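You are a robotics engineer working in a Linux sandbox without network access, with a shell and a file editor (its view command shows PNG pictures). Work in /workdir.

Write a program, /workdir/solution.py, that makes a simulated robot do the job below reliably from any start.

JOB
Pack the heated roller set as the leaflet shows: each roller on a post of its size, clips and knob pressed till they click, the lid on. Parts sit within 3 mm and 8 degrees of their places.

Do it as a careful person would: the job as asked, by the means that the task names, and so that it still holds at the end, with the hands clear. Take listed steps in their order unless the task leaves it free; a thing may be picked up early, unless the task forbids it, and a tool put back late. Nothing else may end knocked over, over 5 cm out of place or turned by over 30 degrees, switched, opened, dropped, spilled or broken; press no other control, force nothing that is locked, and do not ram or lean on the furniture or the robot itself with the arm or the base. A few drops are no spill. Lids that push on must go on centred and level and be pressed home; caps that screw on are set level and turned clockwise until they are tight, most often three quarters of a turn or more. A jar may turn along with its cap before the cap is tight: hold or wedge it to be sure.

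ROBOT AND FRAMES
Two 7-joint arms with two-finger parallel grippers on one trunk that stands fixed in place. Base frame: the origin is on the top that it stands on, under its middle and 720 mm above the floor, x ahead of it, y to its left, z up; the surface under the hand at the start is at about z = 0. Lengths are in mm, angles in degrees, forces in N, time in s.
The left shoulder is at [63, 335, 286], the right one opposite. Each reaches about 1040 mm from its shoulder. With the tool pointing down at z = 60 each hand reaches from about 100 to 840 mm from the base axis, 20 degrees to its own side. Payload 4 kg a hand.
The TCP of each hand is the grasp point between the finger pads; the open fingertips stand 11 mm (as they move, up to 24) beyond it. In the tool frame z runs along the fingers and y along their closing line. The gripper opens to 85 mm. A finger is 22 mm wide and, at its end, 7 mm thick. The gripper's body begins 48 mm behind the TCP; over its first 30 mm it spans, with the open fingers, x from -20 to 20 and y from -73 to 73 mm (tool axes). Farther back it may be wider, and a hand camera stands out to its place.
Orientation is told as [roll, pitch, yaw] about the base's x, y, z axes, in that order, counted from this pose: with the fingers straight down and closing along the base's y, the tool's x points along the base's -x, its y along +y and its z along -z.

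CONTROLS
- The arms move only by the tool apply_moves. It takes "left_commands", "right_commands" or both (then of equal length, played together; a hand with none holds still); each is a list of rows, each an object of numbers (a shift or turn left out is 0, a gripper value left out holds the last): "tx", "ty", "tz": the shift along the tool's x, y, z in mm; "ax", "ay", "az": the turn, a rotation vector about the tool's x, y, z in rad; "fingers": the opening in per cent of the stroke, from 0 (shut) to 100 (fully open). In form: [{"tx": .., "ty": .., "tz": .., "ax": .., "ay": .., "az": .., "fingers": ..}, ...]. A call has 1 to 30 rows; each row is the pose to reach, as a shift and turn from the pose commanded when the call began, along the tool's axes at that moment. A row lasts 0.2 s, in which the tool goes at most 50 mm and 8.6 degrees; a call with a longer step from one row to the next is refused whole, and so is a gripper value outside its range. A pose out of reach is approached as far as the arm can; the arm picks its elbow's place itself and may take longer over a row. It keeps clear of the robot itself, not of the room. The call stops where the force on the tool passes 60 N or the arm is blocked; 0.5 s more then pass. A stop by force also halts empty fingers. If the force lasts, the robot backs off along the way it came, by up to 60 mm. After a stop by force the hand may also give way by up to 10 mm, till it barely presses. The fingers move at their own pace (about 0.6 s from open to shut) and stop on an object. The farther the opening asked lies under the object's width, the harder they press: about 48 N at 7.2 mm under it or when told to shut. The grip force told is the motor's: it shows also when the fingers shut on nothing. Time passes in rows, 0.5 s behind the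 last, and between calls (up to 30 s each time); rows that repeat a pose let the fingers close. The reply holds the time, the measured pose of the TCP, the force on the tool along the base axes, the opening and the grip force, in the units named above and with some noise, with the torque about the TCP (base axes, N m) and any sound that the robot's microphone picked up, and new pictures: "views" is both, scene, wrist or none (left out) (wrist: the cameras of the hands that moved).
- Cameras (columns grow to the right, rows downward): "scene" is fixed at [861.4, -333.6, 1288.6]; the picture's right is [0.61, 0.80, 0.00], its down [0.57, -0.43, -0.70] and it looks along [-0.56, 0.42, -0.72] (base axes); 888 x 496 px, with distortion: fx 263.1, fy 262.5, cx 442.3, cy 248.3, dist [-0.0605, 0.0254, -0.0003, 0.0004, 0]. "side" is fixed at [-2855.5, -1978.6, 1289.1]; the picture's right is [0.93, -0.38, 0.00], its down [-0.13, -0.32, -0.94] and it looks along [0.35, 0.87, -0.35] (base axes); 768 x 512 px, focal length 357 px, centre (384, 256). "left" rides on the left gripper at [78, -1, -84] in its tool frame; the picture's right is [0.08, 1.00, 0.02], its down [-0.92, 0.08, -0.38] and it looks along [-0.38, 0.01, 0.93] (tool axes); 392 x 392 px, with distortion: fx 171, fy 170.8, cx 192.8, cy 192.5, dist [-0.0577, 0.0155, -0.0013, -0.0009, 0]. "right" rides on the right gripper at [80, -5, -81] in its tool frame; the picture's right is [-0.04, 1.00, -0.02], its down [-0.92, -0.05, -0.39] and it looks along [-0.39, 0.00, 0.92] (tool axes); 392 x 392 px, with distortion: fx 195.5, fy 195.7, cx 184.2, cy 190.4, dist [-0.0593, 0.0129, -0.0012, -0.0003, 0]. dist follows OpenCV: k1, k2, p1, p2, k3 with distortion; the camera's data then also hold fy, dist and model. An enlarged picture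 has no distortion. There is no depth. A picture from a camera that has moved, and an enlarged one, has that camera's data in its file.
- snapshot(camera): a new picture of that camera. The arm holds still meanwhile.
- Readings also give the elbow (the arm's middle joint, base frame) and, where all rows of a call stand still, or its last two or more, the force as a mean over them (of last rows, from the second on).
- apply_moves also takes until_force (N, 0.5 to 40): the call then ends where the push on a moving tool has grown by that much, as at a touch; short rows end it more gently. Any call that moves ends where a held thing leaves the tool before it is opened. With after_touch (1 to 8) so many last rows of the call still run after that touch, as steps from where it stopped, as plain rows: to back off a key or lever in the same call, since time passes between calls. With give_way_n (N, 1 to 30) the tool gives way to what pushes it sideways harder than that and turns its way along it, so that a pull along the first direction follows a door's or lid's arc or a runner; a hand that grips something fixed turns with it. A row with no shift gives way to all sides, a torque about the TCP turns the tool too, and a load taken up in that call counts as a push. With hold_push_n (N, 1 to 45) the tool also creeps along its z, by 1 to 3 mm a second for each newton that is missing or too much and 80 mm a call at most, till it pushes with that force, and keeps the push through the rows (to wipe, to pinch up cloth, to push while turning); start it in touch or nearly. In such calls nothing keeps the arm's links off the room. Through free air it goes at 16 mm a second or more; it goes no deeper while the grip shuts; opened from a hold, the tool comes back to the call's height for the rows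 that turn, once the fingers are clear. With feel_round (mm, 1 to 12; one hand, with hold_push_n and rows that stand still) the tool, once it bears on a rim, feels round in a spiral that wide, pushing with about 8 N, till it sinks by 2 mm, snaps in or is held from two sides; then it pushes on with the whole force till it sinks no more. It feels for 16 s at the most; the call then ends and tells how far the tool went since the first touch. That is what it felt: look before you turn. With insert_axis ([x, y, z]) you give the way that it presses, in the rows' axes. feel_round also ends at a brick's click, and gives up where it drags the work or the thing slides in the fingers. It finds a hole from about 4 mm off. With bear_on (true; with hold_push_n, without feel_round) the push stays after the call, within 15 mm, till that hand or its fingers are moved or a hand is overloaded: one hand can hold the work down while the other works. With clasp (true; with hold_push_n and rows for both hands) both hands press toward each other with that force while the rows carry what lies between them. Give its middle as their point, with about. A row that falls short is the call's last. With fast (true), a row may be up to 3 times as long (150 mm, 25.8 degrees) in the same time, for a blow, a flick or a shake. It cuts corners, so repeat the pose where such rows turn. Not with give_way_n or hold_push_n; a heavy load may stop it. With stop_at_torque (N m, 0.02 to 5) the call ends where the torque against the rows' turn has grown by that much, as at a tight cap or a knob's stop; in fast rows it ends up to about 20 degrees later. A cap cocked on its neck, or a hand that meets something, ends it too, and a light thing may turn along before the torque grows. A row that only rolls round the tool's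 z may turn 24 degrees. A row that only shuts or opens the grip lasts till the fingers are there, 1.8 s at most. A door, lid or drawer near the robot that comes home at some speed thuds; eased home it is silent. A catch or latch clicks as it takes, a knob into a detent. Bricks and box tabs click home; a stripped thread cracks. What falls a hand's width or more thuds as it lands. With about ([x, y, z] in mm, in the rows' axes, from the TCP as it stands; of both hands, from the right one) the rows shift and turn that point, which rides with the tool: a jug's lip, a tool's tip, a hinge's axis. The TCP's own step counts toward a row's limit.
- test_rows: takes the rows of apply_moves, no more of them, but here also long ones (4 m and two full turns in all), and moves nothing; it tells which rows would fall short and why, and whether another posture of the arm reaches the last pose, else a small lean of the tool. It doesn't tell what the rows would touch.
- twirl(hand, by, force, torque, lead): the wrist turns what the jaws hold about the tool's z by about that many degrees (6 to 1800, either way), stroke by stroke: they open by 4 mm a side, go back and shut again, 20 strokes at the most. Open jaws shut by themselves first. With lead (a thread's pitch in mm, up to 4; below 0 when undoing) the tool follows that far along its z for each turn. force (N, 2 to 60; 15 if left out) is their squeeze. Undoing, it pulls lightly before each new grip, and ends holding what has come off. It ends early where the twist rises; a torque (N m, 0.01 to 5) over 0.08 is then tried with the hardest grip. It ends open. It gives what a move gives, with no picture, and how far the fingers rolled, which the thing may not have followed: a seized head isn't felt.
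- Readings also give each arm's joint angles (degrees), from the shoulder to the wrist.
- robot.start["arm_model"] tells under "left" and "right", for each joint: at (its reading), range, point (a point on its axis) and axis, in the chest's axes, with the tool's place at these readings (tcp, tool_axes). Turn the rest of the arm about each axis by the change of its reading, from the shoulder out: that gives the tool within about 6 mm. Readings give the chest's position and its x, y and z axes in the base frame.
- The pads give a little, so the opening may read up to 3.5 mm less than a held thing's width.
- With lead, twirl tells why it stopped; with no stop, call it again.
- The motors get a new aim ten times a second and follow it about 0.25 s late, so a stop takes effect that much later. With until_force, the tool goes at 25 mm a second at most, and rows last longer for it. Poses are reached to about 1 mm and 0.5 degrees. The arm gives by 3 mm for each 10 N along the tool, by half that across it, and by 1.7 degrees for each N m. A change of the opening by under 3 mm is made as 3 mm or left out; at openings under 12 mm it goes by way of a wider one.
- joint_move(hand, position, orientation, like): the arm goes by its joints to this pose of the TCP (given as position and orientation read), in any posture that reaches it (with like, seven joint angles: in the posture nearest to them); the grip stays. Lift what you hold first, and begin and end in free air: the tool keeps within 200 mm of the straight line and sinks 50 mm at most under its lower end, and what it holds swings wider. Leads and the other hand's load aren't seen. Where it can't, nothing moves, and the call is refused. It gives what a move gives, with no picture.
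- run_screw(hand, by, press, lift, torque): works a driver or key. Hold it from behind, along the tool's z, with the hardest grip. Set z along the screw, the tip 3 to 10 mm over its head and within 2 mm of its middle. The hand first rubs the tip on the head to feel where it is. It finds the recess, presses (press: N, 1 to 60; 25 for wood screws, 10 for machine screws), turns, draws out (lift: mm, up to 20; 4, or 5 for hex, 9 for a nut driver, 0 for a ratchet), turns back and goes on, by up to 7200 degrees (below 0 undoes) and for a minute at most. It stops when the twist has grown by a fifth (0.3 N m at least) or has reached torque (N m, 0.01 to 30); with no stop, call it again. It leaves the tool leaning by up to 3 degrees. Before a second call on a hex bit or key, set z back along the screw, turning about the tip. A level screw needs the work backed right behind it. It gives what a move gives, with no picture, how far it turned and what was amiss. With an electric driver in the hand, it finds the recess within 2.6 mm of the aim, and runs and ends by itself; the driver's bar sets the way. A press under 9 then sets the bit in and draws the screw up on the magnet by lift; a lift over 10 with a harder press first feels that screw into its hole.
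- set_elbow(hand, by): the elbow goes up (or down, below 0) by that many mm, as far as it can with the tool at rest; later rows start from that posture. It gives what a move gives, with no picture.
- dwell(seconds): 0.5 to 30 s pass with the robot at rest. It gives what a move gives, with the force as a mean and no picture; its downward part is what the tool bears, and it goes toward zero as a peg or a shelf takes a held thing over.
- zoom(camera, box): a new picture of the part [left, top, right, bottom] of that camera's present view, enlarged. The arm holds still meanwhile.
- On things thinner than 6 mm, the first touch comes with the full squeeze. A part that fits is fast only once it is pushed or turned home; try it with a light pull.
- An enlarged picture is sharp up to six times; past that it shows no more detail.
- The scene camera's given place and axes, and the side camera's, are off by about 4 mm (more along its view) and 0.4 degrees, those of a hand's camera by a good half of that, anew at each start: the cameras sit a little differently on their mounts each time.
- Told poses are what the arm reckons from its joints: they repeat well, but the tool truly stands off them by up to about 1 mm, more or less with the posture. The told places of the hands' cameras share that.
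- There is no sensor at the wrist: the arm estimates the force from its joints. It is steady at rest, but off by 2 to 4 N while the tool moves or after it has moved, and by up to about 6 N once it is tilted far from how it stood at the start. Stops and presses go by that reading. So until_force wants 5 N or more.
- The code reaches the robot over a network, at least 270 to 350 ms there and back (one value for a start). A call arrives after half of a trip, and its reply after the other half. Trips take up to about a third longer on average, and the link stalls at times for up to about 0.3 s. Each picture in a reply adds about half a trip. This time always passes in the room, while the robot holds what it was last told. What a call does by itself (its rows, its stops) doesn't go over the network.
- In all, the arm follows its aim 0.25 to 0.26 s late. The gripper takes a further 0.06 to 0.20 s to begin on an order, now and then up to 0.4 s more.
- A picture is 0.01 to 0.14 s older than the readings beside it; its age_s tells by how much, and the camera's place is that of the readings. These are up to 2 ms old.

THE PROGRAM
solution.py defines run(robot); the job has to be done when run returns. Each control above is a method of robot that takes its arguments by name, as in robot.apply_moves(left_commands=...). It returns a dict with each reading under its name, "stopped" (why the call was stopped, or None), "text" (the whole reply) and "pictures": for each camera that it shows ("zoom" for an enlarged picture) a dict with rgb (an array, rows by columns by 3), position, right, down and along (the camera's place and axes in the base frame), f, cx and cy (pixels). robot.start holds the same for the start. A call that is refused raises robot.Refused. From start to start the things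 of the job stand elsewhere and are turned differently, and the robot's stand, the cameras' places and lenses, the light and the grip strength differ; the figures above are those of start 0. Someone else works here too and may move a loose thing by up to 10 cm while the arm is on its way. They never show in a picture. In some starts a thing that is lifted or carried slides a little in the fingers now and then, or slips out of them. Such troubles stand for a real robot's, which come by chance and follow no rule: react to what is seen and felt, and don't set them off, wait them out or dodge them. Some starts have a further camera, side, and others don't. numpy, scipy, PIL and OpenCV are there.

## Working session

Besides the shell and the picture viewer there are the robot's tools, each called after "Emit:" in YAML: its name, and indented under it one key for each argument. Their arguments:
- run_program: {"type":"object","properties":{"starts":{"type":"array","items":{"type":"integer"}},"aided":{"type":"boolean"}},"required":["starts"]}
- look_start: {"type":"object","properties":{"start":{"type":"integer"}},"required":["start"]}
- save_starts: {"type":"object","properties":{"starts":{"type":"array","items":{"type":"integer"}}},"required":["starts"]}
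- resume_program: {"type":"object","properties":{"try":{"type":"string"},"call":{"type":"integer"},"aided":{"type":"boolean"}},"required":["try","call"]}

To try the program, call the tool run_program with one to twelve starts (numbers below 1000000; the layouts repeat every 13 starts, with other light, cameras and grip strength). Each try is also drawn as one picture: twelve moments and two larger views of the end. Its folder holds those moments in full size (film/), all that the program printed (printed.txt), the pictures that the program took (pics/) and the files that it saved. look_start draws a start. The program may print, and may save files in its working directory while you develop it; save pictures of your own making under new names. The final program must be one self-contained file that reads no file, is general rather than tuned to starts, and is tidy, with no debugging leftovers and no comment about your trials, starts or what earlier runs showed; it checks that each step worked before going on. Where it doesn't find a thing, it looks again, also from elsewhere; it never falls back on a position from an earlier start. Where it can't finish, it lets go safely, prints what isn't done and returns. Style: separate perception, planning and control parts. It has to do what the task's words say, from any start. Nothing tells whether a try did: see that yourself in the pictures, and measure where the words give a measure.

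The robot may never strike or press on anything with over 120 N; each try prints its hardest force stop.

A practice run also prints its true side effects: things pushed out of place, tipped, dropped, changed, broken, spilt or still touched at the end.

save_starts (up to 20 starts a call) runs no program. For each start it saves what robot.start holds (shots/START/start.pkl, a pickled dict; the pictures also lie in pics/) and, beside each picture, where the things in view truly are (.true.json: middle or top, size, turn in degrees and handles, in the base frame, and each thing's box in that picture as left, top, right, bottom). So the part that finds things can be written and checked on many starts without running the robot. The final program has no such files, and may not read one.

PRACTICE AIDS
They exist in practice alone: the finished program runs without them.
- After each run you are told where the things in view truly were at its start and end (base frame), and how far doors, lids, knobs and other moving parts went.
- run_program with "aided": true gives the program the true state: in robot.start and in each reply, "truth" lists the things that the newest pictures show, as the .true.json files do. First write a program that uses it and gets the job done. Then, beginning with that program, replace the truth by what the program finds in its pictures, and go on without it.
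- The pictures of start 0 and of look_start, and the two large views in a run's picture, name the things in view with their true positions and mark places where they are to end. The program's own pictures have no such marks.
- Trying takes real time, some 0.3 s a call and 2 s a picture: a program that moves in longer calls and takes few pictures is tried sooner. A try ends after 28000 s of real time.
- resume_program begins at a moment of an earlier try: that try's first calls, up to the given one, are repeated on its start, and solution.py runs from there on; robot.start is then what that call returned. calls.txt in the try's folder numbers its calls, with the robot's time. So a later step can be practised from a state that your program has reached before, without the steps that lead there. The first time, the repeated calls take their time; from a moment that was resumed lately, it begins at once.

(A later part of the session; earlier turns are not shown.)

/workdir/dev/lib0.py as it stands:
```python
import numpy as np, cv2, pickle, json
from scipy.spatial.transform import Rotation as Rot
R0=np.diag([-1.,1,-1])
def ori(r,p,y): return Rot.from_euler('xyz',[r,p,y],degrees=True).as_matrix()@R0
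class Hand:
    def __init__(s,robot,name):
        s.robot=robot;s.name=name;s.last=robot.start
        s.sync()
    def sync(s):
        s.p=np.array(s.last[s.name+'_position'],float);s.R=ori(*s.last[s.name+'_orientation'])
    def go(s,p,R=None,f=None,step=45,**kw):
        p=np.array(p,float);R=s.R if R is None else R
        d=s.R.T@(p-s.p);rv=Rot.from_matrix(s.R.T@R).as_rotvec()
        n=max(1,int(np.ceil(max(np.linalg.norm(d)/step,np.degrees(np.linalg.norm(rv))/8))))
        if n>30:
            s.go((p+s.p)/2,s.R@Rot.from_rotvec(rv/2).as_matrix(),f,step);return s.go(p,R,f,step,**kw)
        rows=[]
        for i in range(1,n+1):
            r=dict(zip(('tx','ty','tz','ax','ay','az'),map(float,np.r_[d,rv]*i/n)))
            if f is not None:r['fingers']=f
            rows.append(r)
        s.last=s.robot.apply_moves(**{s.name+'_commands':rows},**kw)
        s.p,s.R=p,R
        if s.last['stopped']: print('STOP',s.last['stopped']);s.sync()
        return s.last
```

Emit:
run_program:
  starts: [0]
  aided: true

```text
start 0: the program ran to its end; ended at 14 s after 12 calls; force stops 0; side effects: none; picture: runs/003_start0/film.png
truly, at the start (base frame, mm): jumbo heated roller middle [293.0, 458.0, 42.0], turned -1.0 degrees; jumbo heated roller middle [378.0, 351.0, 42.0], turned -56.0 degrees; jumbo heated roller middle [445.0, 449.0, 42.0], turned 146.0 degrees; jumbo heated roller middle [497.0, 455.0, 42.0], turned 138.0 degrees; large heated roller middle [292.0, 330.0, 42.0], turned -56.0 degrees; large heated roller middle [390.0, 462.0, 42.0], turned 126.0 degrees; large heated roller middle [443.0, 354.0, 42.0], turned 177.0 degrees; large heated roller middle [513.0, 354.0, 42.0], turned -34.0 degrees; small heated roller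 middle [306.0, 379.0, 42.0], turned -162.0 degrees; small heated roller middle [360.0, 390.0, 42.0], turned -93.0 degrees; small heated roller middle [410.0, 393.0, 42.0], turned -174.0 degrees; small heated roller middle [483.0, 403.0, 42.0], turned 43.0 degrees; roller set lid middle [472.0, -248.0, 57.0], turned 92.0 degrees; butterfly clip middle [349.0, -153.0, 34.0], turned 93.0 degrees; butterfly clip middle [350.0, -203.0, 34.0], turned -88.0 degrees; butterfly clip middle [352.0, -253.0, 34.0], turned -88.0 degrees
truly, at the end (base frame, mm): jumbo heated roller middle [293.0, 458.0, 42.0], turned -1.0 degrees; jumbo heated roller middle [378.0, 351.0, 42.0], turned -56.0 degrees; jumbo heated roller middle [445.0, 449.0, 42.0], turned 146.0 degrees; jumbo heated roller middle [497.0, 455.0, 42.0], turned 138.0 degrees; large heated roller middle [292.0, 330.0, 42.0], turned -56.0 degrees; large heated roller middle [390.0, 462.0, 42.0], turned 126.0 degrees; large heated roller middle [443.0, 354.0, 42.0], turned 177.0 degrees; large heated roller middle [513.0, 354.0, 42.0], turned -34.0 degrees; small heated roller middle [306.0, 379.0, 42.0], turned -162.0 degrees; small heated roller middle [360.0, 390.0, 42.0], turned -93.0 degrees; small heated roller middle [410.0, 393.0, 42.0], turned -174.0 degrees; small heated roller middle [483.0, 403.0, 42.0], turned 43.0 degrees; roller set lid middle [472.0, -248.0, 57.0], turned 92.0 degrees; butterfly clip middle [349.0, -153.0, 34.0], turned 93.0 degrees; butterfly clip middle [350.0, -203.0, 34.0], turned -88.0 degrees; butterfly clip middle [352.0, -253.0, 34.0], turned -88.0 degrees
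t": 0, "foot_top_z": [17.0, 50.0]}, {"name": "butterfly clip", "centre": [352.0, -253.0, 34.0], "size": [28.0, 17.0, 33.0], "yaw": -88.0, "tilt": 0, "foot_top_z": [17.0, 50.0]}]
[{"name": "jumbo heated roller", "centre": [293.0, 458.0, 42.0], "size": [38.0, 38.0, 60.0], "yaw": -1.0, "tilt": 0, "foot_top_z": [12.0, 72.0]}, {"name": "jumbo heated roller", "centre": [378.0, 351.0, 42.0], "size": [38.0, 38.0, 60.0], "yaw": -56.0, "tilt": 0, "foot_top_z": [12.0, 72.0]}, {"name": "jumbo heated roller", "centre": [445.0, 449.0, 42.0], "size": [38.0, 38.0, 60.0], "yaw": 146.0, "tilt": 0, "foot_top_z": [12.0, 72.0]}, {"name": "jumbo heated roller", "centre": [497.0, 455.0, 42.0], "size": [38.0, 38.0, 60.0], "yaw": 138.0, "tilt": 0, "foot_top_z": [12.0, 72.0]}, {"name": "large heated roller", "centre": [292.0, 330.0, 42.0], "size": [30.0, 30.0, 60.0], "yaw": -56.0, "tilt": 0, "foot_top_z": [12.0, 72.0]}, {"name": "large heated roller", "centre": [390.0, 462.0, 42.0], "size": [30.0, 30.0, 60.0], "yaw": 126.0, "tilt": 0, "foot_top_z": [12.0, 72.0]}, {"name": "large heated roller", "centre": [443.0, 354.0, 42.0], "size": [30.0, 30.0, 60.0], "yaw": 177.0, "tilt": 0, "foot_top_z": [12.0, 72.0]}, {"name": "large heated roller", "centre": [513.0, 354.0, 42.0], "size": [30.0, 30.0, 60.0], "yaw": -34.0, "tilt": 0, "foot_top_z": [12.0, 72.0]}, {"name": "small heated roller", "centre": [306.0, 379.0, 42.0], "size": [23.0, 23.0, 60.0], "yaw": -162.0, "tilt": 0, "foot_top_z": [12.0, 72.0]}, {"name": "small heated roller", "centre": [360.0, 390.0, 42.0], "size": [23.0, 23.0, 60.0], "yaw": -93.0, "tilt": 0, "foot_top_z": [12.0, 72.0]}, {"name": "small heated roller", "centre": [410.0, 393.0, 42.0], "size": [23.0, 23.0, 60.0], "yaw": -174.0, "tilt": 0, "foot_top_z": [12.0, 72.0]}, {"name": "small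 heated roller", "centre": [483.0, 403.0, 42.0], "size": [23.0, 23.0, 60.0], "yaw": 43.0, "tilt": 0, "foot_top_z": [12.0, 72.0]}, {"name": "roller set lid", "centre": [472.0, -248.0, 57.0], "size": [230.0, 150.0, 91.0], "yaw": 92.0, "tilt": 0, "foot_top_z": [12.0, 103.0]}, {"name": "butterfly clip", "centre": [349.0, -153.0, 34.0], "size": [28.0, 17.0, 33.0], "yaw": 93.0, "tilt": 0, "foot_top_z": [17.0, 50.0]}, {"name": "butterfly clip", "centre": [350.0, -203.0, 34.0], "size": [28.0, 17.0, 33.0], "yaw": -88.0, "tilt": 0, "foot_top_z": [17.0, 50.0]}, {"name": "butterfly clip", "centre": [352.0, -253.0, 34.0], "size": [28.0, 17.0, 33.0], "yaw": -88.0, "tilt": 0, "foot_top_z": [17.0, 50.0]}]
```

```bash
cd /workdir && ls -R runs/003_start0; cat runs/003_start0/calls.txt | cut -c1-300; cut -c1-900 runs/003_start0/printed.txt | grep -v jumbo
```

```text
runs/003_start0:
calls.txt
film
film.png
pics
printed.txt
solution.py

runs/003_start0/film:
00_0s.png
01_0s.png
02_5s.png
03_5s.png
04_5s.png
05_5s.png
06_13s.png
07_13s.png
08_13s.png
09_13s.png
10_14s.png
11_14s.png

runs/003_start0/pics:
000_left.json
000_left.png
000_right.json
000_right.png
000_scene.json
000_scene.png
000_side.json
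000_side.png
002_right.json
002_right.png
003_zoom.json
003_zoom.png
004_zoom.json
004_zoom.png
005_zoom.json
005_zoom.png
007_zoom.json
007_zoom.png
008_zoom.json
008_zoom.png
009_right.json
009_right.png
010_zoom.json
010_zoom.png
011_right.json
011_right.png
013_zoom.json
013_zoom.png
014_zoom.json
014_zoom.png
1 1.3 s apply_moves
2 4.0 s apply_moves
3 4.5 s zoom
4 5.0 s zoom
5 5.5 s zoom
6 5.9 s zoom
7 6.4 s zoom
8 9.2 s apply_moves
9 9.7 s zoom
10 12.6 s apply_moves
11 13.1 s zoom
12 13.6 s zoom
clock: 4.0
left_position: [399.3, 559.7, 329.8]
left_orientation: [0.0, 0.0, 0.0]
left_contact_force: [0.3, -1.1, 0.1]
left_ft_torque: [0.13, -0.06, -0.29]
left_finger_gap: 85.2
left_grasp_force: 0.1
left_joint angles: [9.8, 19.9, 62.4, 87.8, -17.7, 83.0, -126.7]
left_elbow: [208.0, 312.9, 679.0]
right_position: [500.8, 199.4, 300.9]
right_orientation: [0.1, -35.0, 0.1]
right_contact_force: [0.7, -1.2, 1.0]
right_ft_torque: [0.15, 0.05, 0.01]
right_finger_gap: 85.2
right_grasp_force: 0.0
right_joint angles: [67.7, 41.6, 9.6, 56.9, 26.2, 66.1, 111.3]
right_elbow: [172.0, -72.9, 599.9]
right joints allow a turn about the tool's z of: [320.0, -70.0]
chest position: [-0.0, -0.0, 286.0]
chest axes: [[1.0, 0.0, 0.0], [0.0, 1.0, 0.0], [0.0, 0.0, 1.0]]
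dict_keys(['stopped', 'text', 'clock', 'left_position', 'left_orientation', 'left_contact_force', 'left_ft_torque', 'left_finger_gap', 'left_grasp_force', 'left_joint angles', 'left_elbow', 'right_position', 'right_orientation', 'right_contact_force', 'right_ft_torque', 'right_finger_gap', 'right_grasp_force', 'right_joint angles', 'right_elbow', "right joints allow a turn about the tool's z of", 'chest position', 'chest axes', 'truth', 'pictures'])
2.68 times; it has an f, cx and cy of its own {'position': array([389.1, 194.4, 320.9]), 'right': array([0.0185, 0.9988, 0.0452]), 'down': array([ 0.5276, -0.0482,  0.8482]), 'along': array([ 0.8493,  0.0082, -0.5278]), 'f': 523.2, 'cx': -15.7, 'cy': 140.1, 'age_s': 0.045, 'rgb': (392, 392, 3)}
```

View /workdir/runs/003_start0/film.png

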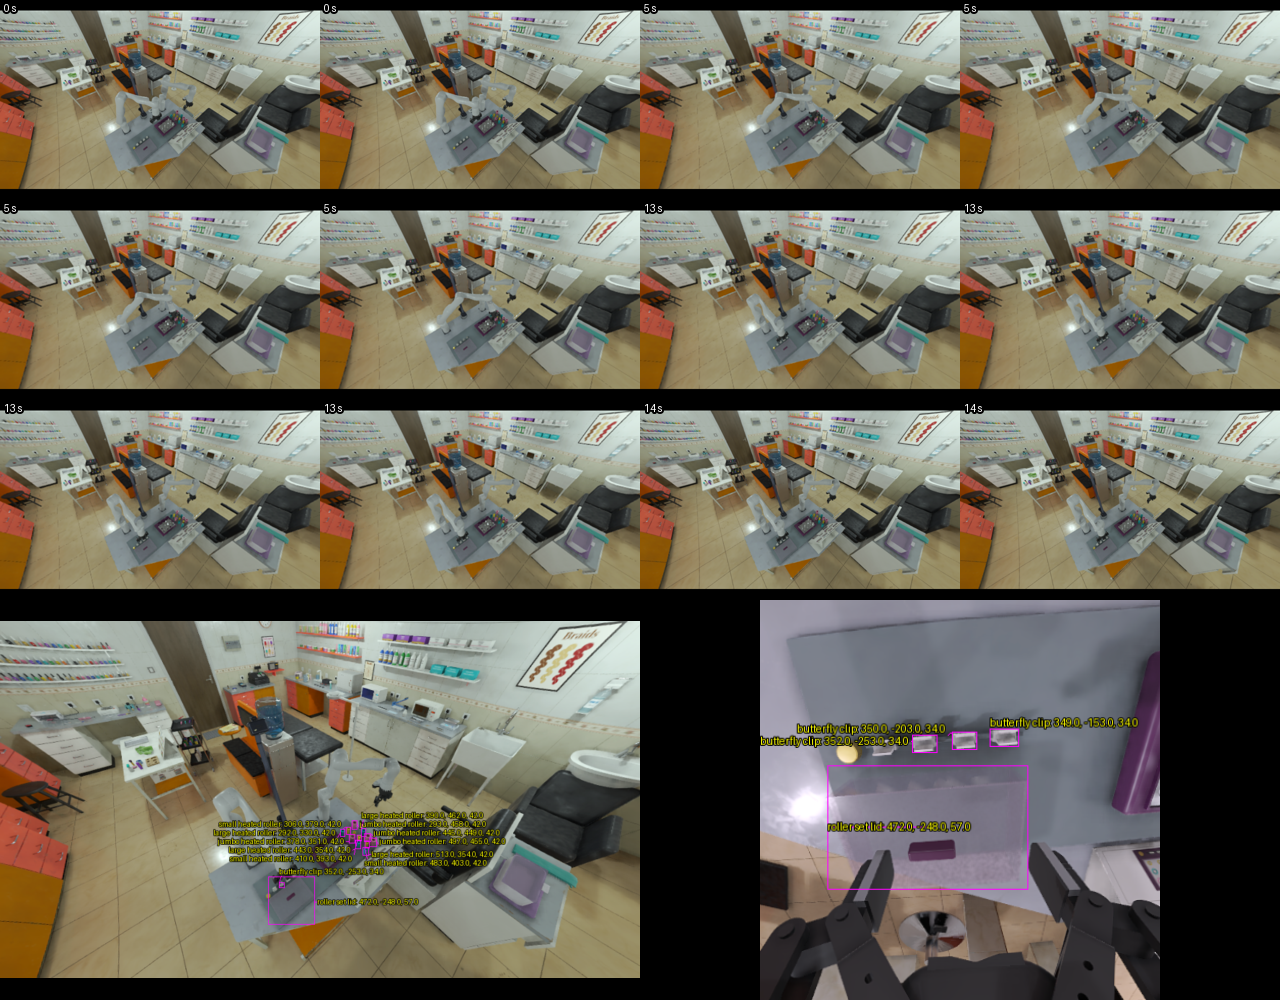

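```bash
cd /workdir && cat > dev/mont.py <<'EOF'
import sys,cv2,numpy as np,os
# usage: mont.py out cols scale rot files...
out,cols,scale,rot=sys.argv[1],int(sys.argv[2]),float(sys.argv[3]),int(sys.argv[4])
ims=[]
for f in sys.argv[5:]:
    im=cv2.imread(f)
    if rot: im=im[::-1,::-1].copy()
    im=cv2.resize(im,None,fx=scale,fy=scale,interpolation=cv2.INTER_CUBIC if scale>1 else cv2.INTER_AREA)
    cv2.putText(im,os.path.basename(f)[:-4],(3,12),0,0.4,(0,255,255),1)
    ims.append(im)
H=max(i.shape[0] for i in ims);W=max(i.shape[1] for i in ims)
rows=(len(ims)+cols-1)//cols
M=np.zeros((rows*H,cols*W,3),np.uint8)
for k,i in enumerate(ims): M[k//cols*H:k//cols*H+i.shape[0],k%cols*W:k%cols*W+i.shape[1]]=i
cv2.imwrite(out,M)
EOF
P=runs/003_start0/pics; python3 dev/mont.py pics/a.png 3 1.4 1 $P/002_right.png $P/00[3-8]_zoom.png;  python3 dev/mont.py pics/b.png 3 1.4 0 $P/009_right.png $P/01*.png
```

```text
(no output)
```

View /workdir/pics/a.png

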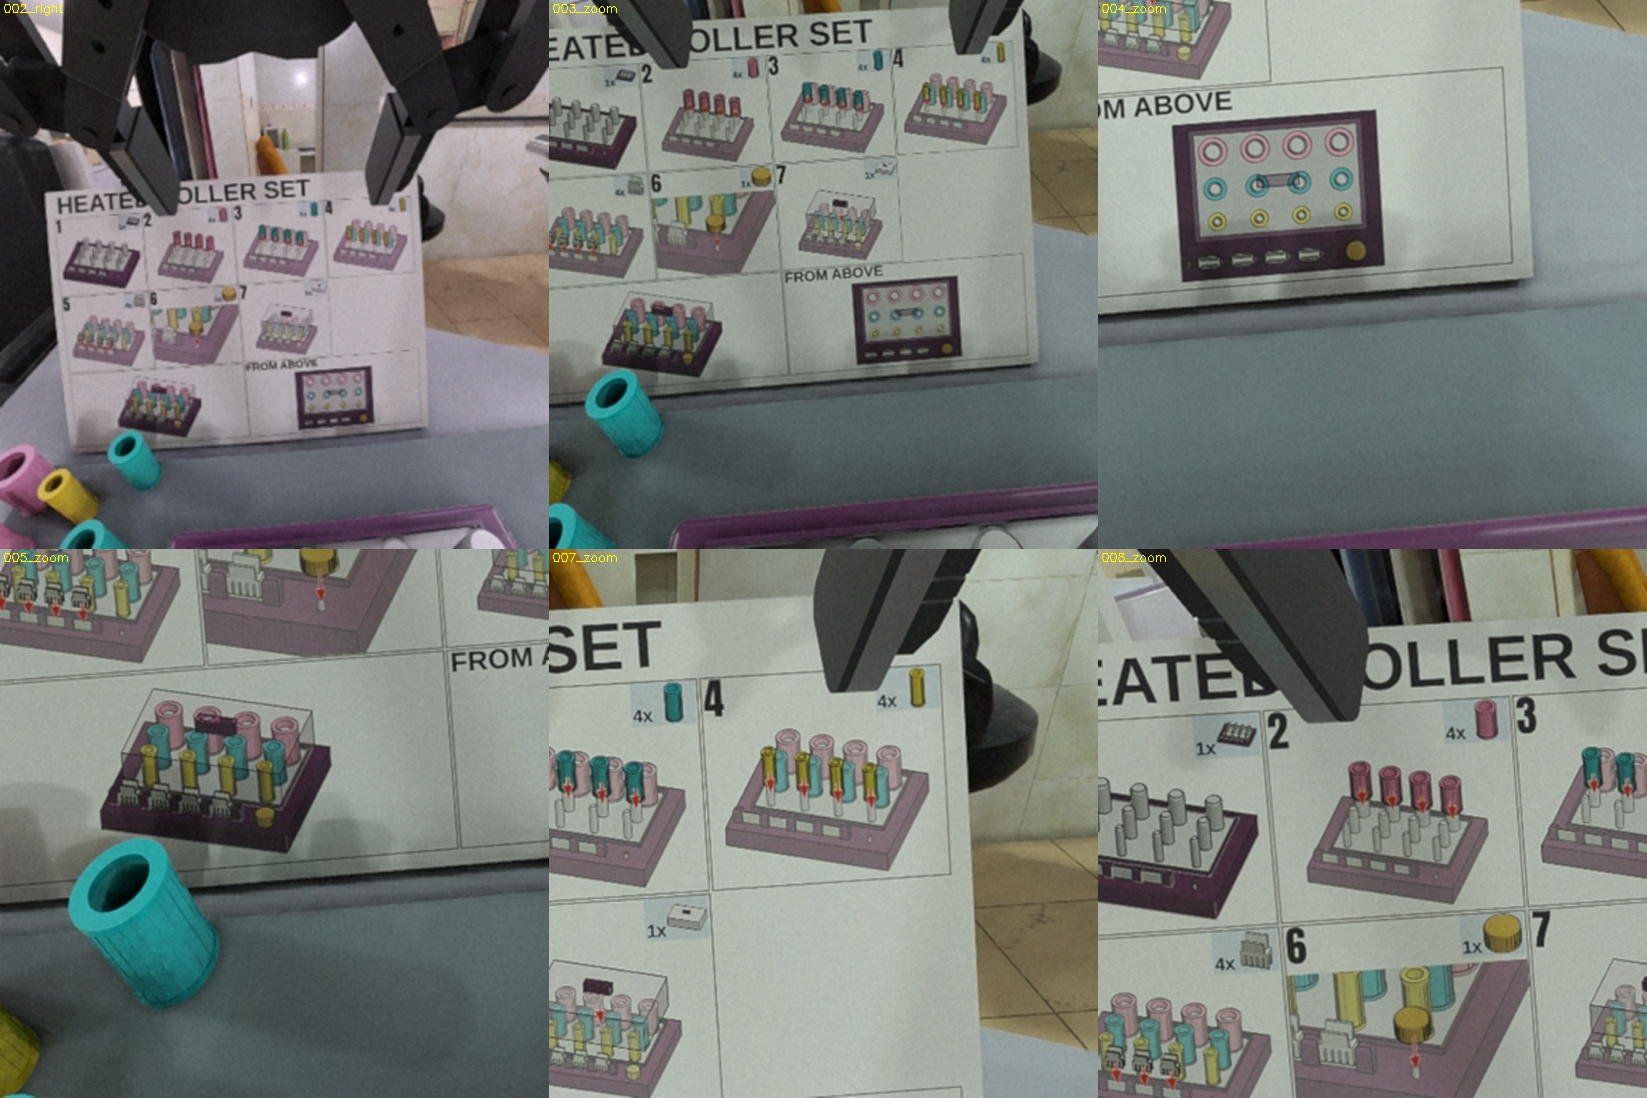

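View /workdir/pics/b.png

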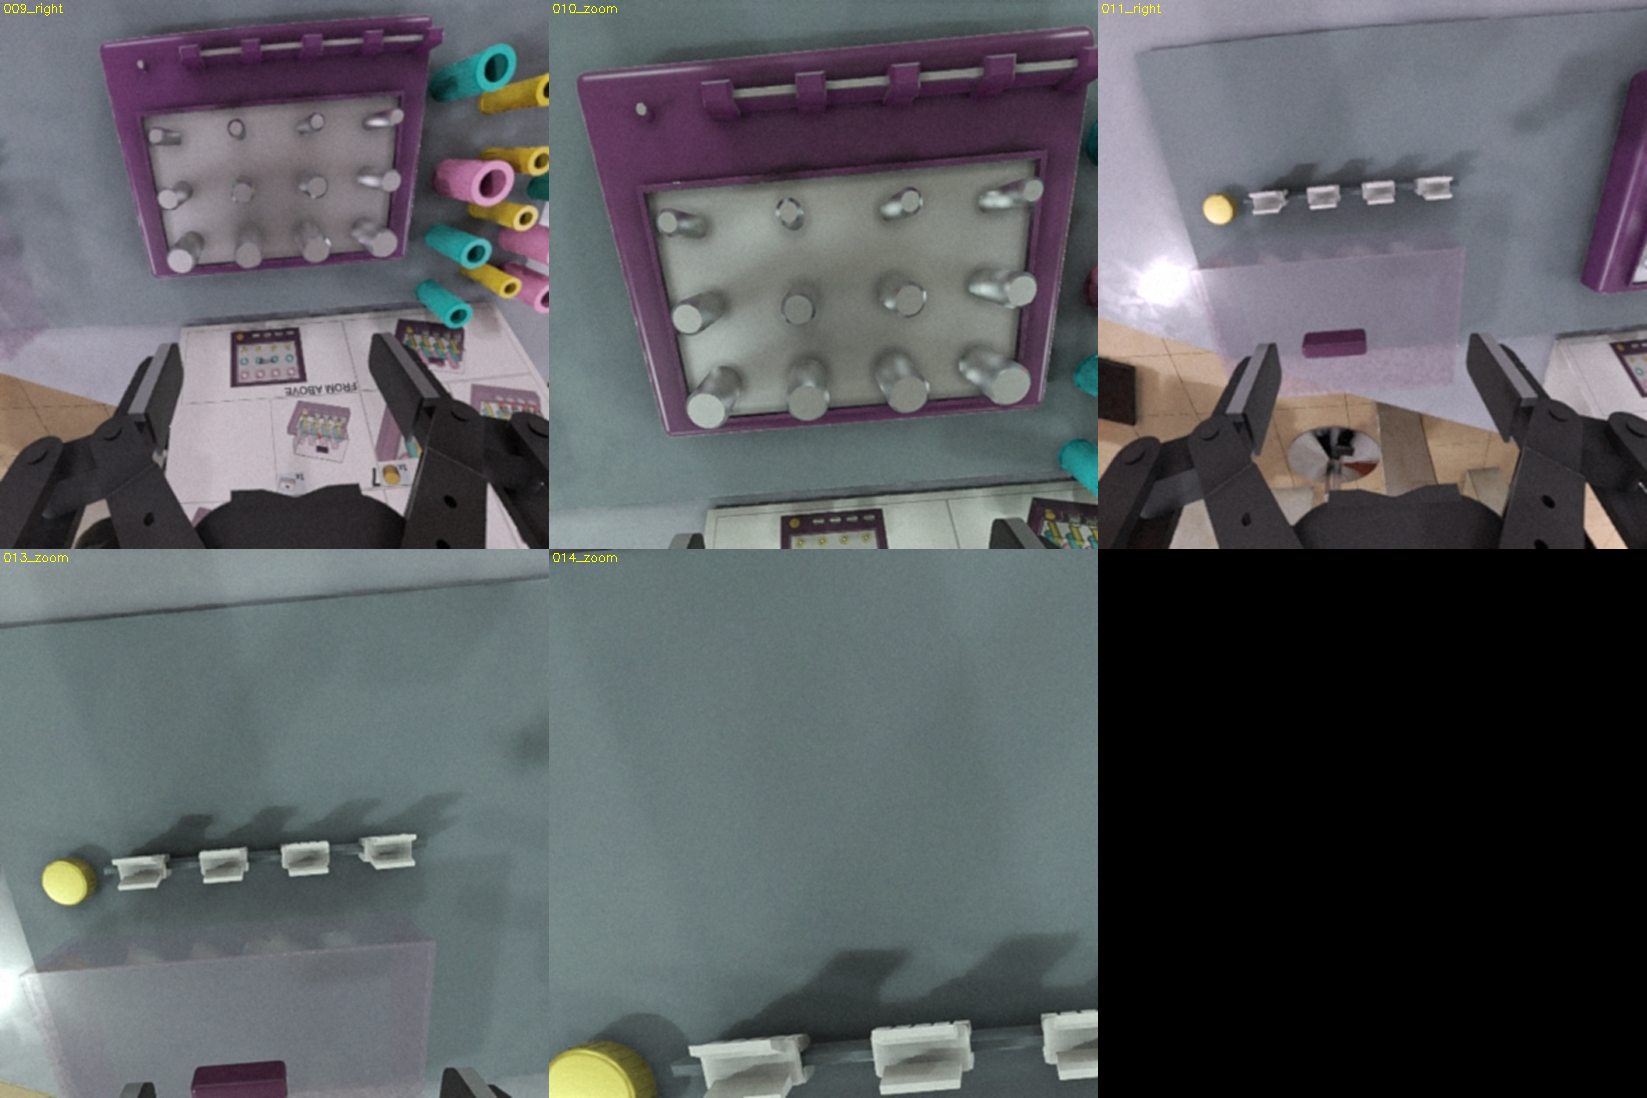

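```bash
cd /workdir && python3 -c "
import json,pickle,glob
for s in range(20):
    T={}
    for f in glob.glob(f'shots/{s}/pics/*.true.json'):
        for t in json.load(open(f))['things']: T[(t['name'],tuple(t['centre']))]=t
    d=pickle.load(open(f'shots/{s}/start.pkl','rb'))
    print('==',s,d['left_position'],d['right_position'],d['pictures']['left']['f'],d['pictures']['right']['f'],len(T))
    by={}
    for t in T.values(): by.setdefault(t['name'],[]).append(t)
    for n,v in by.items():
        if s>7 and 'heated' in n and not n.startswith('jumbo'): continue
        print('  ',n[:8],v[0]['size'],v[0]['foot_top_z'],' '.join('(%d,%d%s)'%(t['centre'][0],t['centre'][1],'' if 'heated' in n and not t['tilt'] else ',z%d,y%d,t%d'%(t['centre'][2],t['yaw'],t['tilt'])) for t in v))
"
cat dev/lib0.py > solution.py; cat >> solution.py <<'EOF'
def proj(c,P):
    d=np.array(P,float)-c['position'];z=d@c['along'];x=d@c['right']/z;y=d@c['down']/z
    r=x*x+y*y;k=c['dist'];s=1+k[0]*r+k[1]*r*r
    return c['cx']+c['f']*x*s,c['cy']+c['fy']*y*s,z
def zoom(robot,a,cam,P,size):
    c=a['pictures'][cam];u,v,z=proj(c,P);h=max(33,size/2*c['f']/z)
    return robot.zoom(camera=cam,box=[u-h,v-h,u+h,v+h])
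def run(robot):
    r=Hand(robot,'right');l=Hand(robot,'left')
    a=r.go([400,-260,160],ori(0,0,0),views='wrist')
    zoom(robot,a,'right',[352,-253,40],50)
    zoom(robot,a,'right',[352,-330,30],90)
    r.go([280,-260,160],ori(0,0,0))
    a=r.go([310,-260,75],ori(0,-30,0),views='wrist')
    zoom(robot,a,'right',[352,-253,32],50)
    zoom(robot,a,'right',[352,-330,30],90)
    r.go([280,-200,200],ori(0,0,0))
    a=r.go([340,-100,150],ori(0,-30,-90),views='wrist')
    zoom(robot,a,'right',[349,-153,32],50)
    a=r.go([310,-110,90],ori(0,-40,-90),views='wrist')
    zoom(robot,a,'right',[349,-153,32],50)
    r.go([280,-100,200],ori(0,0,-90))
    r.go([280,80,200],ori(0,0,0))
    a=r.go([280,80,110],ori(0,-30,0),views='wrist')
    zoom(robot,a,'right',[305,50,60],70)
    zoom(robot,a,'right',[305,120,60],90)
    a=r.go([370,80,140],ori(0,0,0),views='wrist')
    zoom(robot,a,'right',[305,50,60],70)
    zoom(robot,a,'right',[305,120,60],90)
    zoom(robot,a,'right',[360,70,60],90)
EOF
```

```text
== 0 [448.3, 438.8, 320.3] [375.5, -12.8, 352.2] 171.0 195.5 16
   jumbo he [38.0, 38.0, 60.0] [12.0, 72.0] (293,458) (378,351) (445,449) (497,455)
   large he [30.0, 30.0, 60.0] [12.0, 72.0] (292,330) (390,462) (443,354) (513,354)
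   small he [23.0, 23.0, 60.0] [12.0, 72.0] (306,379) (360,390) (410,393) (483,403)
   roller s [230.0, 150.0, 91.0] [12.0, 103.0] (472,-248,z57,y92,t0)
   butterfl [28.0, 17.0, 33.0] [17.0, 50.0] (349,-153,z34,y93,t0) (350,-203,z34,y-88,t0) (352,-253,z34,y-88,t0)
== 1 [461.3, 492.7, 319.6] [375.8, -0.8, 293.0] 187.0 154.1 16
   jumbo he [38.0, 38.0, 60.0] [7.0, 67.0] (238,438) (286,331) (366,429) (426,436)
   large he [30.0, 30.0, 60.0] [7.0, 67.0] (235,339) (306,440) (356,317) (400,331)
   small he [23.0, 23.0, 60.0] [7.0, 67.0] (247,386) (317,384) (381,388) (432,384)
   roller s [230.0, 150.0, 91.0] [7.0, 98.0] (372,-250,z52,y90,t0)
   butterfl [28.0, 17.0, 33.0] [12.0, 45.0] (255,-153,z28,y-90,t0) (255,-202,z28,y-90,t0) (255,-250,z28,y-90,t0)
== 2 [433.4, 493.5, 268.8] [375.7, 18.1, 361.8] 173.0 154.2 16
   jumbo he [38.0, 38.0, 60.0] [5.0, 65.0] (217,439) (297,357) (320,465) (374,475)
   large he [30.0, 30.0, 60.0] [5.0, 65.0] (218,345) (268,440) (353,353) (396,345)
   small he [23.0, 23.0, 60.0] [5.0, 65.0] (200,398) (299,413) (335,421) (384,407)
   roller s [230.0, 150.0, 91.0] [5.0, 96.0] (428,-197,z51,y98,t0)
   butterfl [28.0, 17.0, 33.0] [5.0, 38.0] (278,-122,z22,y109,t0) (309,-164,z26,y97,t0) (300,-216,z22,y103,t0)
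== 3 [383.3, 495.6, 350.8] [376.2, -8.4, 290.1] 166.9 181.4 16
   jumbo he [38.0, 38.0, 60.0] [2.0, 62.0] (215,437) (285,362) (342,457) (391,470)
   large he [30.0, 30.0, 60.0] [2.0, 62.0] (210,354) (259,467) (359,350) (401,352)
   small he [23.0, 23.0, 60.0] [2.0, 62.0] (227,391) (267,416) (322,417) (409,408)
   roller s [230.0, 150.0, 91.0] [2.0, 93.0] (435,-200,z47,y98,t0)
   butterfl [28.0, 17.0, 33.0] [7.0, 40.0] (309,-130,z23,y-83,t0) (315,-178,z23,y97,t0) (321,-226,z23,y-83,t0)
== 4 [435.1, 475.6, 278.9] [376.0, -5.9, 290.5] 188.1 171.4 16
   jumbo he [38.0, 38.0, 60.0] [11.0, 71.0] (223,446) (276,351) (349,458) (405,470)
   large he [30.0, 30.0, 60.0] [11.0, 71.0] (214,364) (304,459) (348,354) (402,348)
   small he [23.0, 23.0, 60.0] [11.0, 71.0] (232,403) (295,407) (339,401) (436,409)
   roller s [230.0, 150.0, 91.0] [11.0, 102.0] (414,-229,z56,y94,t0)
   butterfl [28.0, 17.0, 33.0] [16.0, 49.0] (289,-138,z33,y94,t0) (292,-188,z33,y-86,t0) (296,-237,z33,y-86,t0)
== 5 [466.8, 481.0, 366.6] [374.8, -32.4, 315.2] 188.6 170.1 16
   jumbo he [38.0, 38.0, 60.0] [10.0, 70.0] (270,441) (361,341) (393,451) (463,443)
   large he [30.0, 30.0, 60.0] [10.0, 70.0] (286,351) (344,452) (433,343) (487,333)
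   small he [23.0, 23.0, 60.0] [10.0, 70.0] (311,394) (376,391) (422,389) (459,391)
   roller s [230.0, 150.0, 91.0] [10.0, 101.0] (477,-221,z56,y94,t0)
   butterfl [28.0, 17.0, 33.0] [15.0, 48.0] (356,-135,z31,y94,t0) (359,-183,z31,y93,t0) (340,-226,z27,y90,t0)
== 6 [437.0, 505.3, 310.0] [376.2, -3.6, 365.0] 186.3 184.4 16
   jumbo he [38.0, 38.0, 60.0] [6.0, 66.0] (257,428) (315,327) (354,433) (415,426)
   large he [30.0, 30.0, 60.0] [6.0, 66.0] (234,312) (310,421) (370,323) (413,323)
   small he [23.0, 23.0, 60.0] [6.0, 66.0] (236,360) (290,368) (348,364) (420,366)
   roller s [230.0, 150.0, 91.0] [6.0, 97.0] (370,-249,z51,y90,t0)
   butterfl [28.0, 17.0, 33.0] [6.0, 39.0] (240,-145,z22,y85,t0) (256,-200,z27,y-90,t0) (237,-238,z22,y-86,t0)
== 7 [447.4, 524.1, 269.1] [375.4, 14.9, 270.4] 183.3 209.6 16
   jumbo he [38.0, 38.0, 60.0] [5.0, 65.0] (229,434) (306,354) (368,448) (442,462)
   large he [30.0, 30.0, 60.0] [5.0, 65.0] (249,360) (292,448) (361,358) (419,349)
   small he [23.0, 23.0, 60.0] [5.0, 65.0] (269,412) (332,406) (368,400) (427,418)
   roller s [230.0, 150.0, 91.0] [5.0, 96.0] (423,-232,z51,y93,t0)
   butterfl [28.0, 17.0, 33.0] [10.0, 43.0] (299,-141,z27,y93,t0) (302,-190,z27,y-87,t0) (305,-239,z27,y93,t0)
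== 8 [412.9, 537.9, 365.8] [372.1, 53.8, 324.9] 181.1 181.9 16
   jumbo he [38.0, 38.0, 60.0] [3.0, 63.0] (239,468) (328,373) (369,496) (430,499)
   roller s [230.0, 150.0, 91.0] [3.0, 94.0] (490,-176,z48,y98,t0)
   butterfl [28.0, 17.0, 33.0] [3.0, 36.0] (349,-102,z19,y112,t0) (361,-148,z19,y98,t0) (376,-192,z24,y-82,t0)
== 9 [403.6, 364.1, 332.7] [374.2, -29.7, 270.6] 200.1 181.5 16
   jumbo he [38.0, 38.0, 60.0] [5.0, 65.0] (350,384) (386,295) (454,389) (505,397)
   roller s [230.0, 150.0, 91.0] [5.0, 96.0] (442,-264,z51,y87,t0)
   butterfl [28.0, 17.0, 33.0] [5.0, 38.0] (323,-164,z22,y75,t0) (314,-213,z22,y99,t0) (331,-258,z26,y86,t0)
== 10 [442.4, 501.0, 355.1] [374.9, -30.4, 366.9] 163.1 214.7 16
   jumbo he [38.0, 38.0, 60.0] [9.0, 69.0] (260,423) (312,329) (381,429) (444,408)
   roller s [230.0, 150.0, 91.0] [9.0, 100.0] (377,-255,z55,y87,t0)
   butterfl [28.0, 17.0, 33.0] [14.0, 47.0] (262,-157,z31,y-90,t0) (261,-205,z31,y-90,t0) (261,-254,z31,y-90,t0)
== 11 [442.2, 518.4, 336.9] [376.3, -13.1, 372.7] 174.8 163.1 16
   jumbo he [38.0, 38.0, 60.0] [10.0, 70.0] (245,410) (286,317) (385,406) (432,424)
   roller s [230.0, 150.0, 91.0] [10.0, 101.0] (367,-277,z55,y87,t0)
   butterfl [28.0, 17.0, 33.0] [15.0, 48.0] (252,-176,z32,y-92,t0) (250,-225,z32,y-92,t0) (249,-274,z32,y-93,t0)
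== 12 [490.6, 497.0, 264.7] [376.2, -1.6, 278.7] 195.1 202.7 16
   jumbo he [38.0, 38.0, 60.0] [7.0, 67.0] (235,397) (310,304) (365,396) (417,412)
   roller s [230.0, 150.0, 91.0] [7.0, 98.0] (364,-265,z52,y88,t0)
   butterfl [28.0, 17.0, 33.0] [7.0, 40.0] (239,-156,z23,y78,t0) (241,-203,z23,y94,t0) (261,-268,z23,y93,t0)
== 13 [359.5, 286.5, 348.9] [374.5, -36.6, 327.5] 184.5 198.6 16
   jumbo he [38.0, 38.0, 60.0] [12.0, 72.0] (293,458) (378,351) (445,449) (497,455)
   roller s [230.0, 150.0, 91.0] [12.0, 103.0] (472,-248,z57,y92,t0)
   butterfl [28.0, 17.0, 33.0] [17.0, 50.0] (349,-153,z34,y93,t0) (350,-203,z34,y-88,t0) (352,-253,z34,y-88,t0)
== 14 [409.3, 533.7, 366.1] [376.0, -1.3, 360.8] 160.0 170.9 16
   jumbo he [38.0, 38.0, 60.0] [7.0, 67.0] (238,438) (286,331) (366,429) (426,436)
   roller s [230.0, 150.0, 91.0] [7.0, 98.0] (372,-250,z52,y90,t0)
   butterfl [28.0, 17.0, 33.0] [12.0, 45.0] (255,-153,z28,y-90,t0) (255,-202,z28,y-90,t0) (255,-250,z28,y-90,t0)
== 15 [351.3, 514.2, 348.1] [376.5, -0.9, 321.4] 201.5 203.3 16
   jumbo he [38.0, 38.0, 60.0] [5.0, 65.0] (217,439) (297,357) (320,465) (374,475)
   roller s [230.0, 150.0, 91.0] [5.0, 96.0] (428,-197,z51,y98,t0)
   butterfl [28.0, 17.0, 33.0] [5.0, 38.0] (278,-122,z22,y109,t0) (309,-164,z26,y97,t0) (300,-216,z22,y103,t0)
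== 16 [421.9, 464.3, 354.0] [372.5, 53.3, 295.8] 199.5 208.0 16
   jumbo he [38.0, 38.0, 60.0] [2.0, 62.0] (215,437) (285,362) (342,457) (391,470)
   roller s [230.0, 150.0, 91.0] [2.0, 93.0] (435,-200,z47,y98,t0)
   butterfl [28.0, 17.0, 33.0] [7.0, 40.0] (309,-130,z23,y-83,t0) (315,-178,z23,y97,t0) (321,-226,z23,y-83,t0)
== 17 [467.2, 510.1, 291.4] [375.6, 19.7, 289.2] 174.3 210.9 16
   jumbo he [38.0, 38.0, 60.0] [11.0, 71.0] (223,446) (276,351) (349,458) (405,470)
   roller s [230.0, 150.0, 91.0] [11.0, 102.0] (414,-229,z56,y94,t0)
   butterfl [28.0, 17.0, 33.0] [16.0, 49.0] (289,-138,z33,y94,t0) (292,-188,z33,y-86,t0) (296,-237,z33,y-86,t0)
== 18 [409.0, 358.0, 353.1] [375.5, -9.1, 367.4] 197.0 197.9 16
   jumbo he [38.0, 38.0, 60.0] [10.0, 70.0] (270,441) (361,341) (393,451) (463,443)
   roller s [230.0, 150.0, 91.0] [10.0, 101.0] (478,-221,z56,y94,t0)
   butterfl [28.0, 17.0, 33.0] [15.0, 48.0] (356,-135,z31,y94,t0) (359,-183,z31,y93,t0) (340,-226,z27,y90,t0)
== 19 [457.0, 482.3, 349.9] [376.1, -6.3, 362.9] 194.5 188.3 16
   jumbo he [38.0, 38.0, 60.0] [6.0, 66.0] (257,428) (315,327) (354,433) (415,426)
   roller s [230.0, 150.0, 91.0] [6.0, 97.0] (370,-249,z51,y90,t0)
   butterfl [28.0, 17.0, 33.0] [6.0, 39.0] (240,-145,z22,y85,t0) (256,-200,z27,y-90,t0) (237,-238,z22,y-86,t0)
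```

Emit:
run_program:
  starts: [0]

```text
start 0: the program ran to its end; ended at 28 s after 21 calls; force stops 0; side effects: none; picture: runs/004_start0/film.png
truly, at the start (base frame, mm): jumbo heated roller middle [293.0, 458.0, 42.0], turned -1.0 degrees; jumbo heated roller middle [378.0, 351.0, 42.0], turned -56.0 degrees; jumbo heated roller middle [445.0, 449.0, 42.0], turned 146.0 degrees; jumbo heated roller middle [497.0, 455.0, 42.0], turned 138.0 degrees; large heated roller middle [292.0, 330.0, 42.0], turned -56.0 degrees; large heated roller middle [390.0, 462.0, 42.0], turned 126.0 degrees; large heated roller middle [443.0, 354.0, 42.0], turned 177.0 degrees; large heated roller middle [513.0, 354.0, 42.0], turned -34.0 degrees; small heated roller middle [306.0, 379.0, 42.0], turned -162.0 degrees; small heated roller middle [360.0, 390.0, 42.0], turned -93.0 degrees; small heated roller middle [410.0, 393.0, 42.0], turned -174.0 degrees; small heated roller middle [483.0, 403.0, 42.0], turned 43.0 degrees; roller set lid middle [472.0, -248.0, 57.0], turned 92.0 degrees; butterfly clip middle [349.0, -153.0, 34.0], turned 93.0 degrees; butterfly clip middle [350.0, -203.0, 34.0], turned -88.0 degrees; butterfly clip middle [352.0, -253.0, 34.0], turned -88.0 degrees
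truly, at the end (base frame, mm): jumbo heated roller middle [293.0, 458.0, 42.0], turned -1.0 degrees; jumbo heated roller middle [378.0, 351.0, 42.0], turned -56.0 degrees; jumbo heated roller middle [445.0, 449.0, 42.0], turned 146.0 degrees; jumbo heated roller middle [497.0, 455.0, 42.0], turned 138.0 degrees; large heated roller middle [292.0, 330.0, 42.0], turned -56.0 degrees; large heated roller middle [390.0, 462.0, 42.0], turned 126.0 degrees; large heated roller middle [443.0, 354.0, 42.0], turned 177.0 degrees; large heated roller middle [513.0, 354.0, 42.0], turned -34.0 degrees; small heated roller middle [306.0, 379.0, 42.0], turned -162.0 degrees; small heated roller middle [360.0, 390.0, 42.0], turned -93.0 degrees; small heated roller middle [410.0, 393.0, 42.0], turned -174.0 degrees; small heated roller middle [483.0, 403.0, 42.0], turned 43.0 degrees; roller set lid middle [472.0, -248.0, 57.0], turned 92.0 degrees; butterfly clip middle [349.0, -153.0, 34.0], turned 93.0 degrees; butterfly clip middle [350.0, -203.0, 34.0], turned -88.0 degrees; butterfly clip middle [352.0, -253.0, 34.0], turned -88.0 degrees
```

```bash
cd /workdir && P=runs/004_start0/pics; F=($(ls $P/*.png | grep -v 000_)); python3 dev/mont.py pics/a.png 4 1 1 ${F[@]:0:10};  python3 dev/mont.py pics/b.png 4 1 1 ${F[@]:10}
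```

```text
(no output)
```

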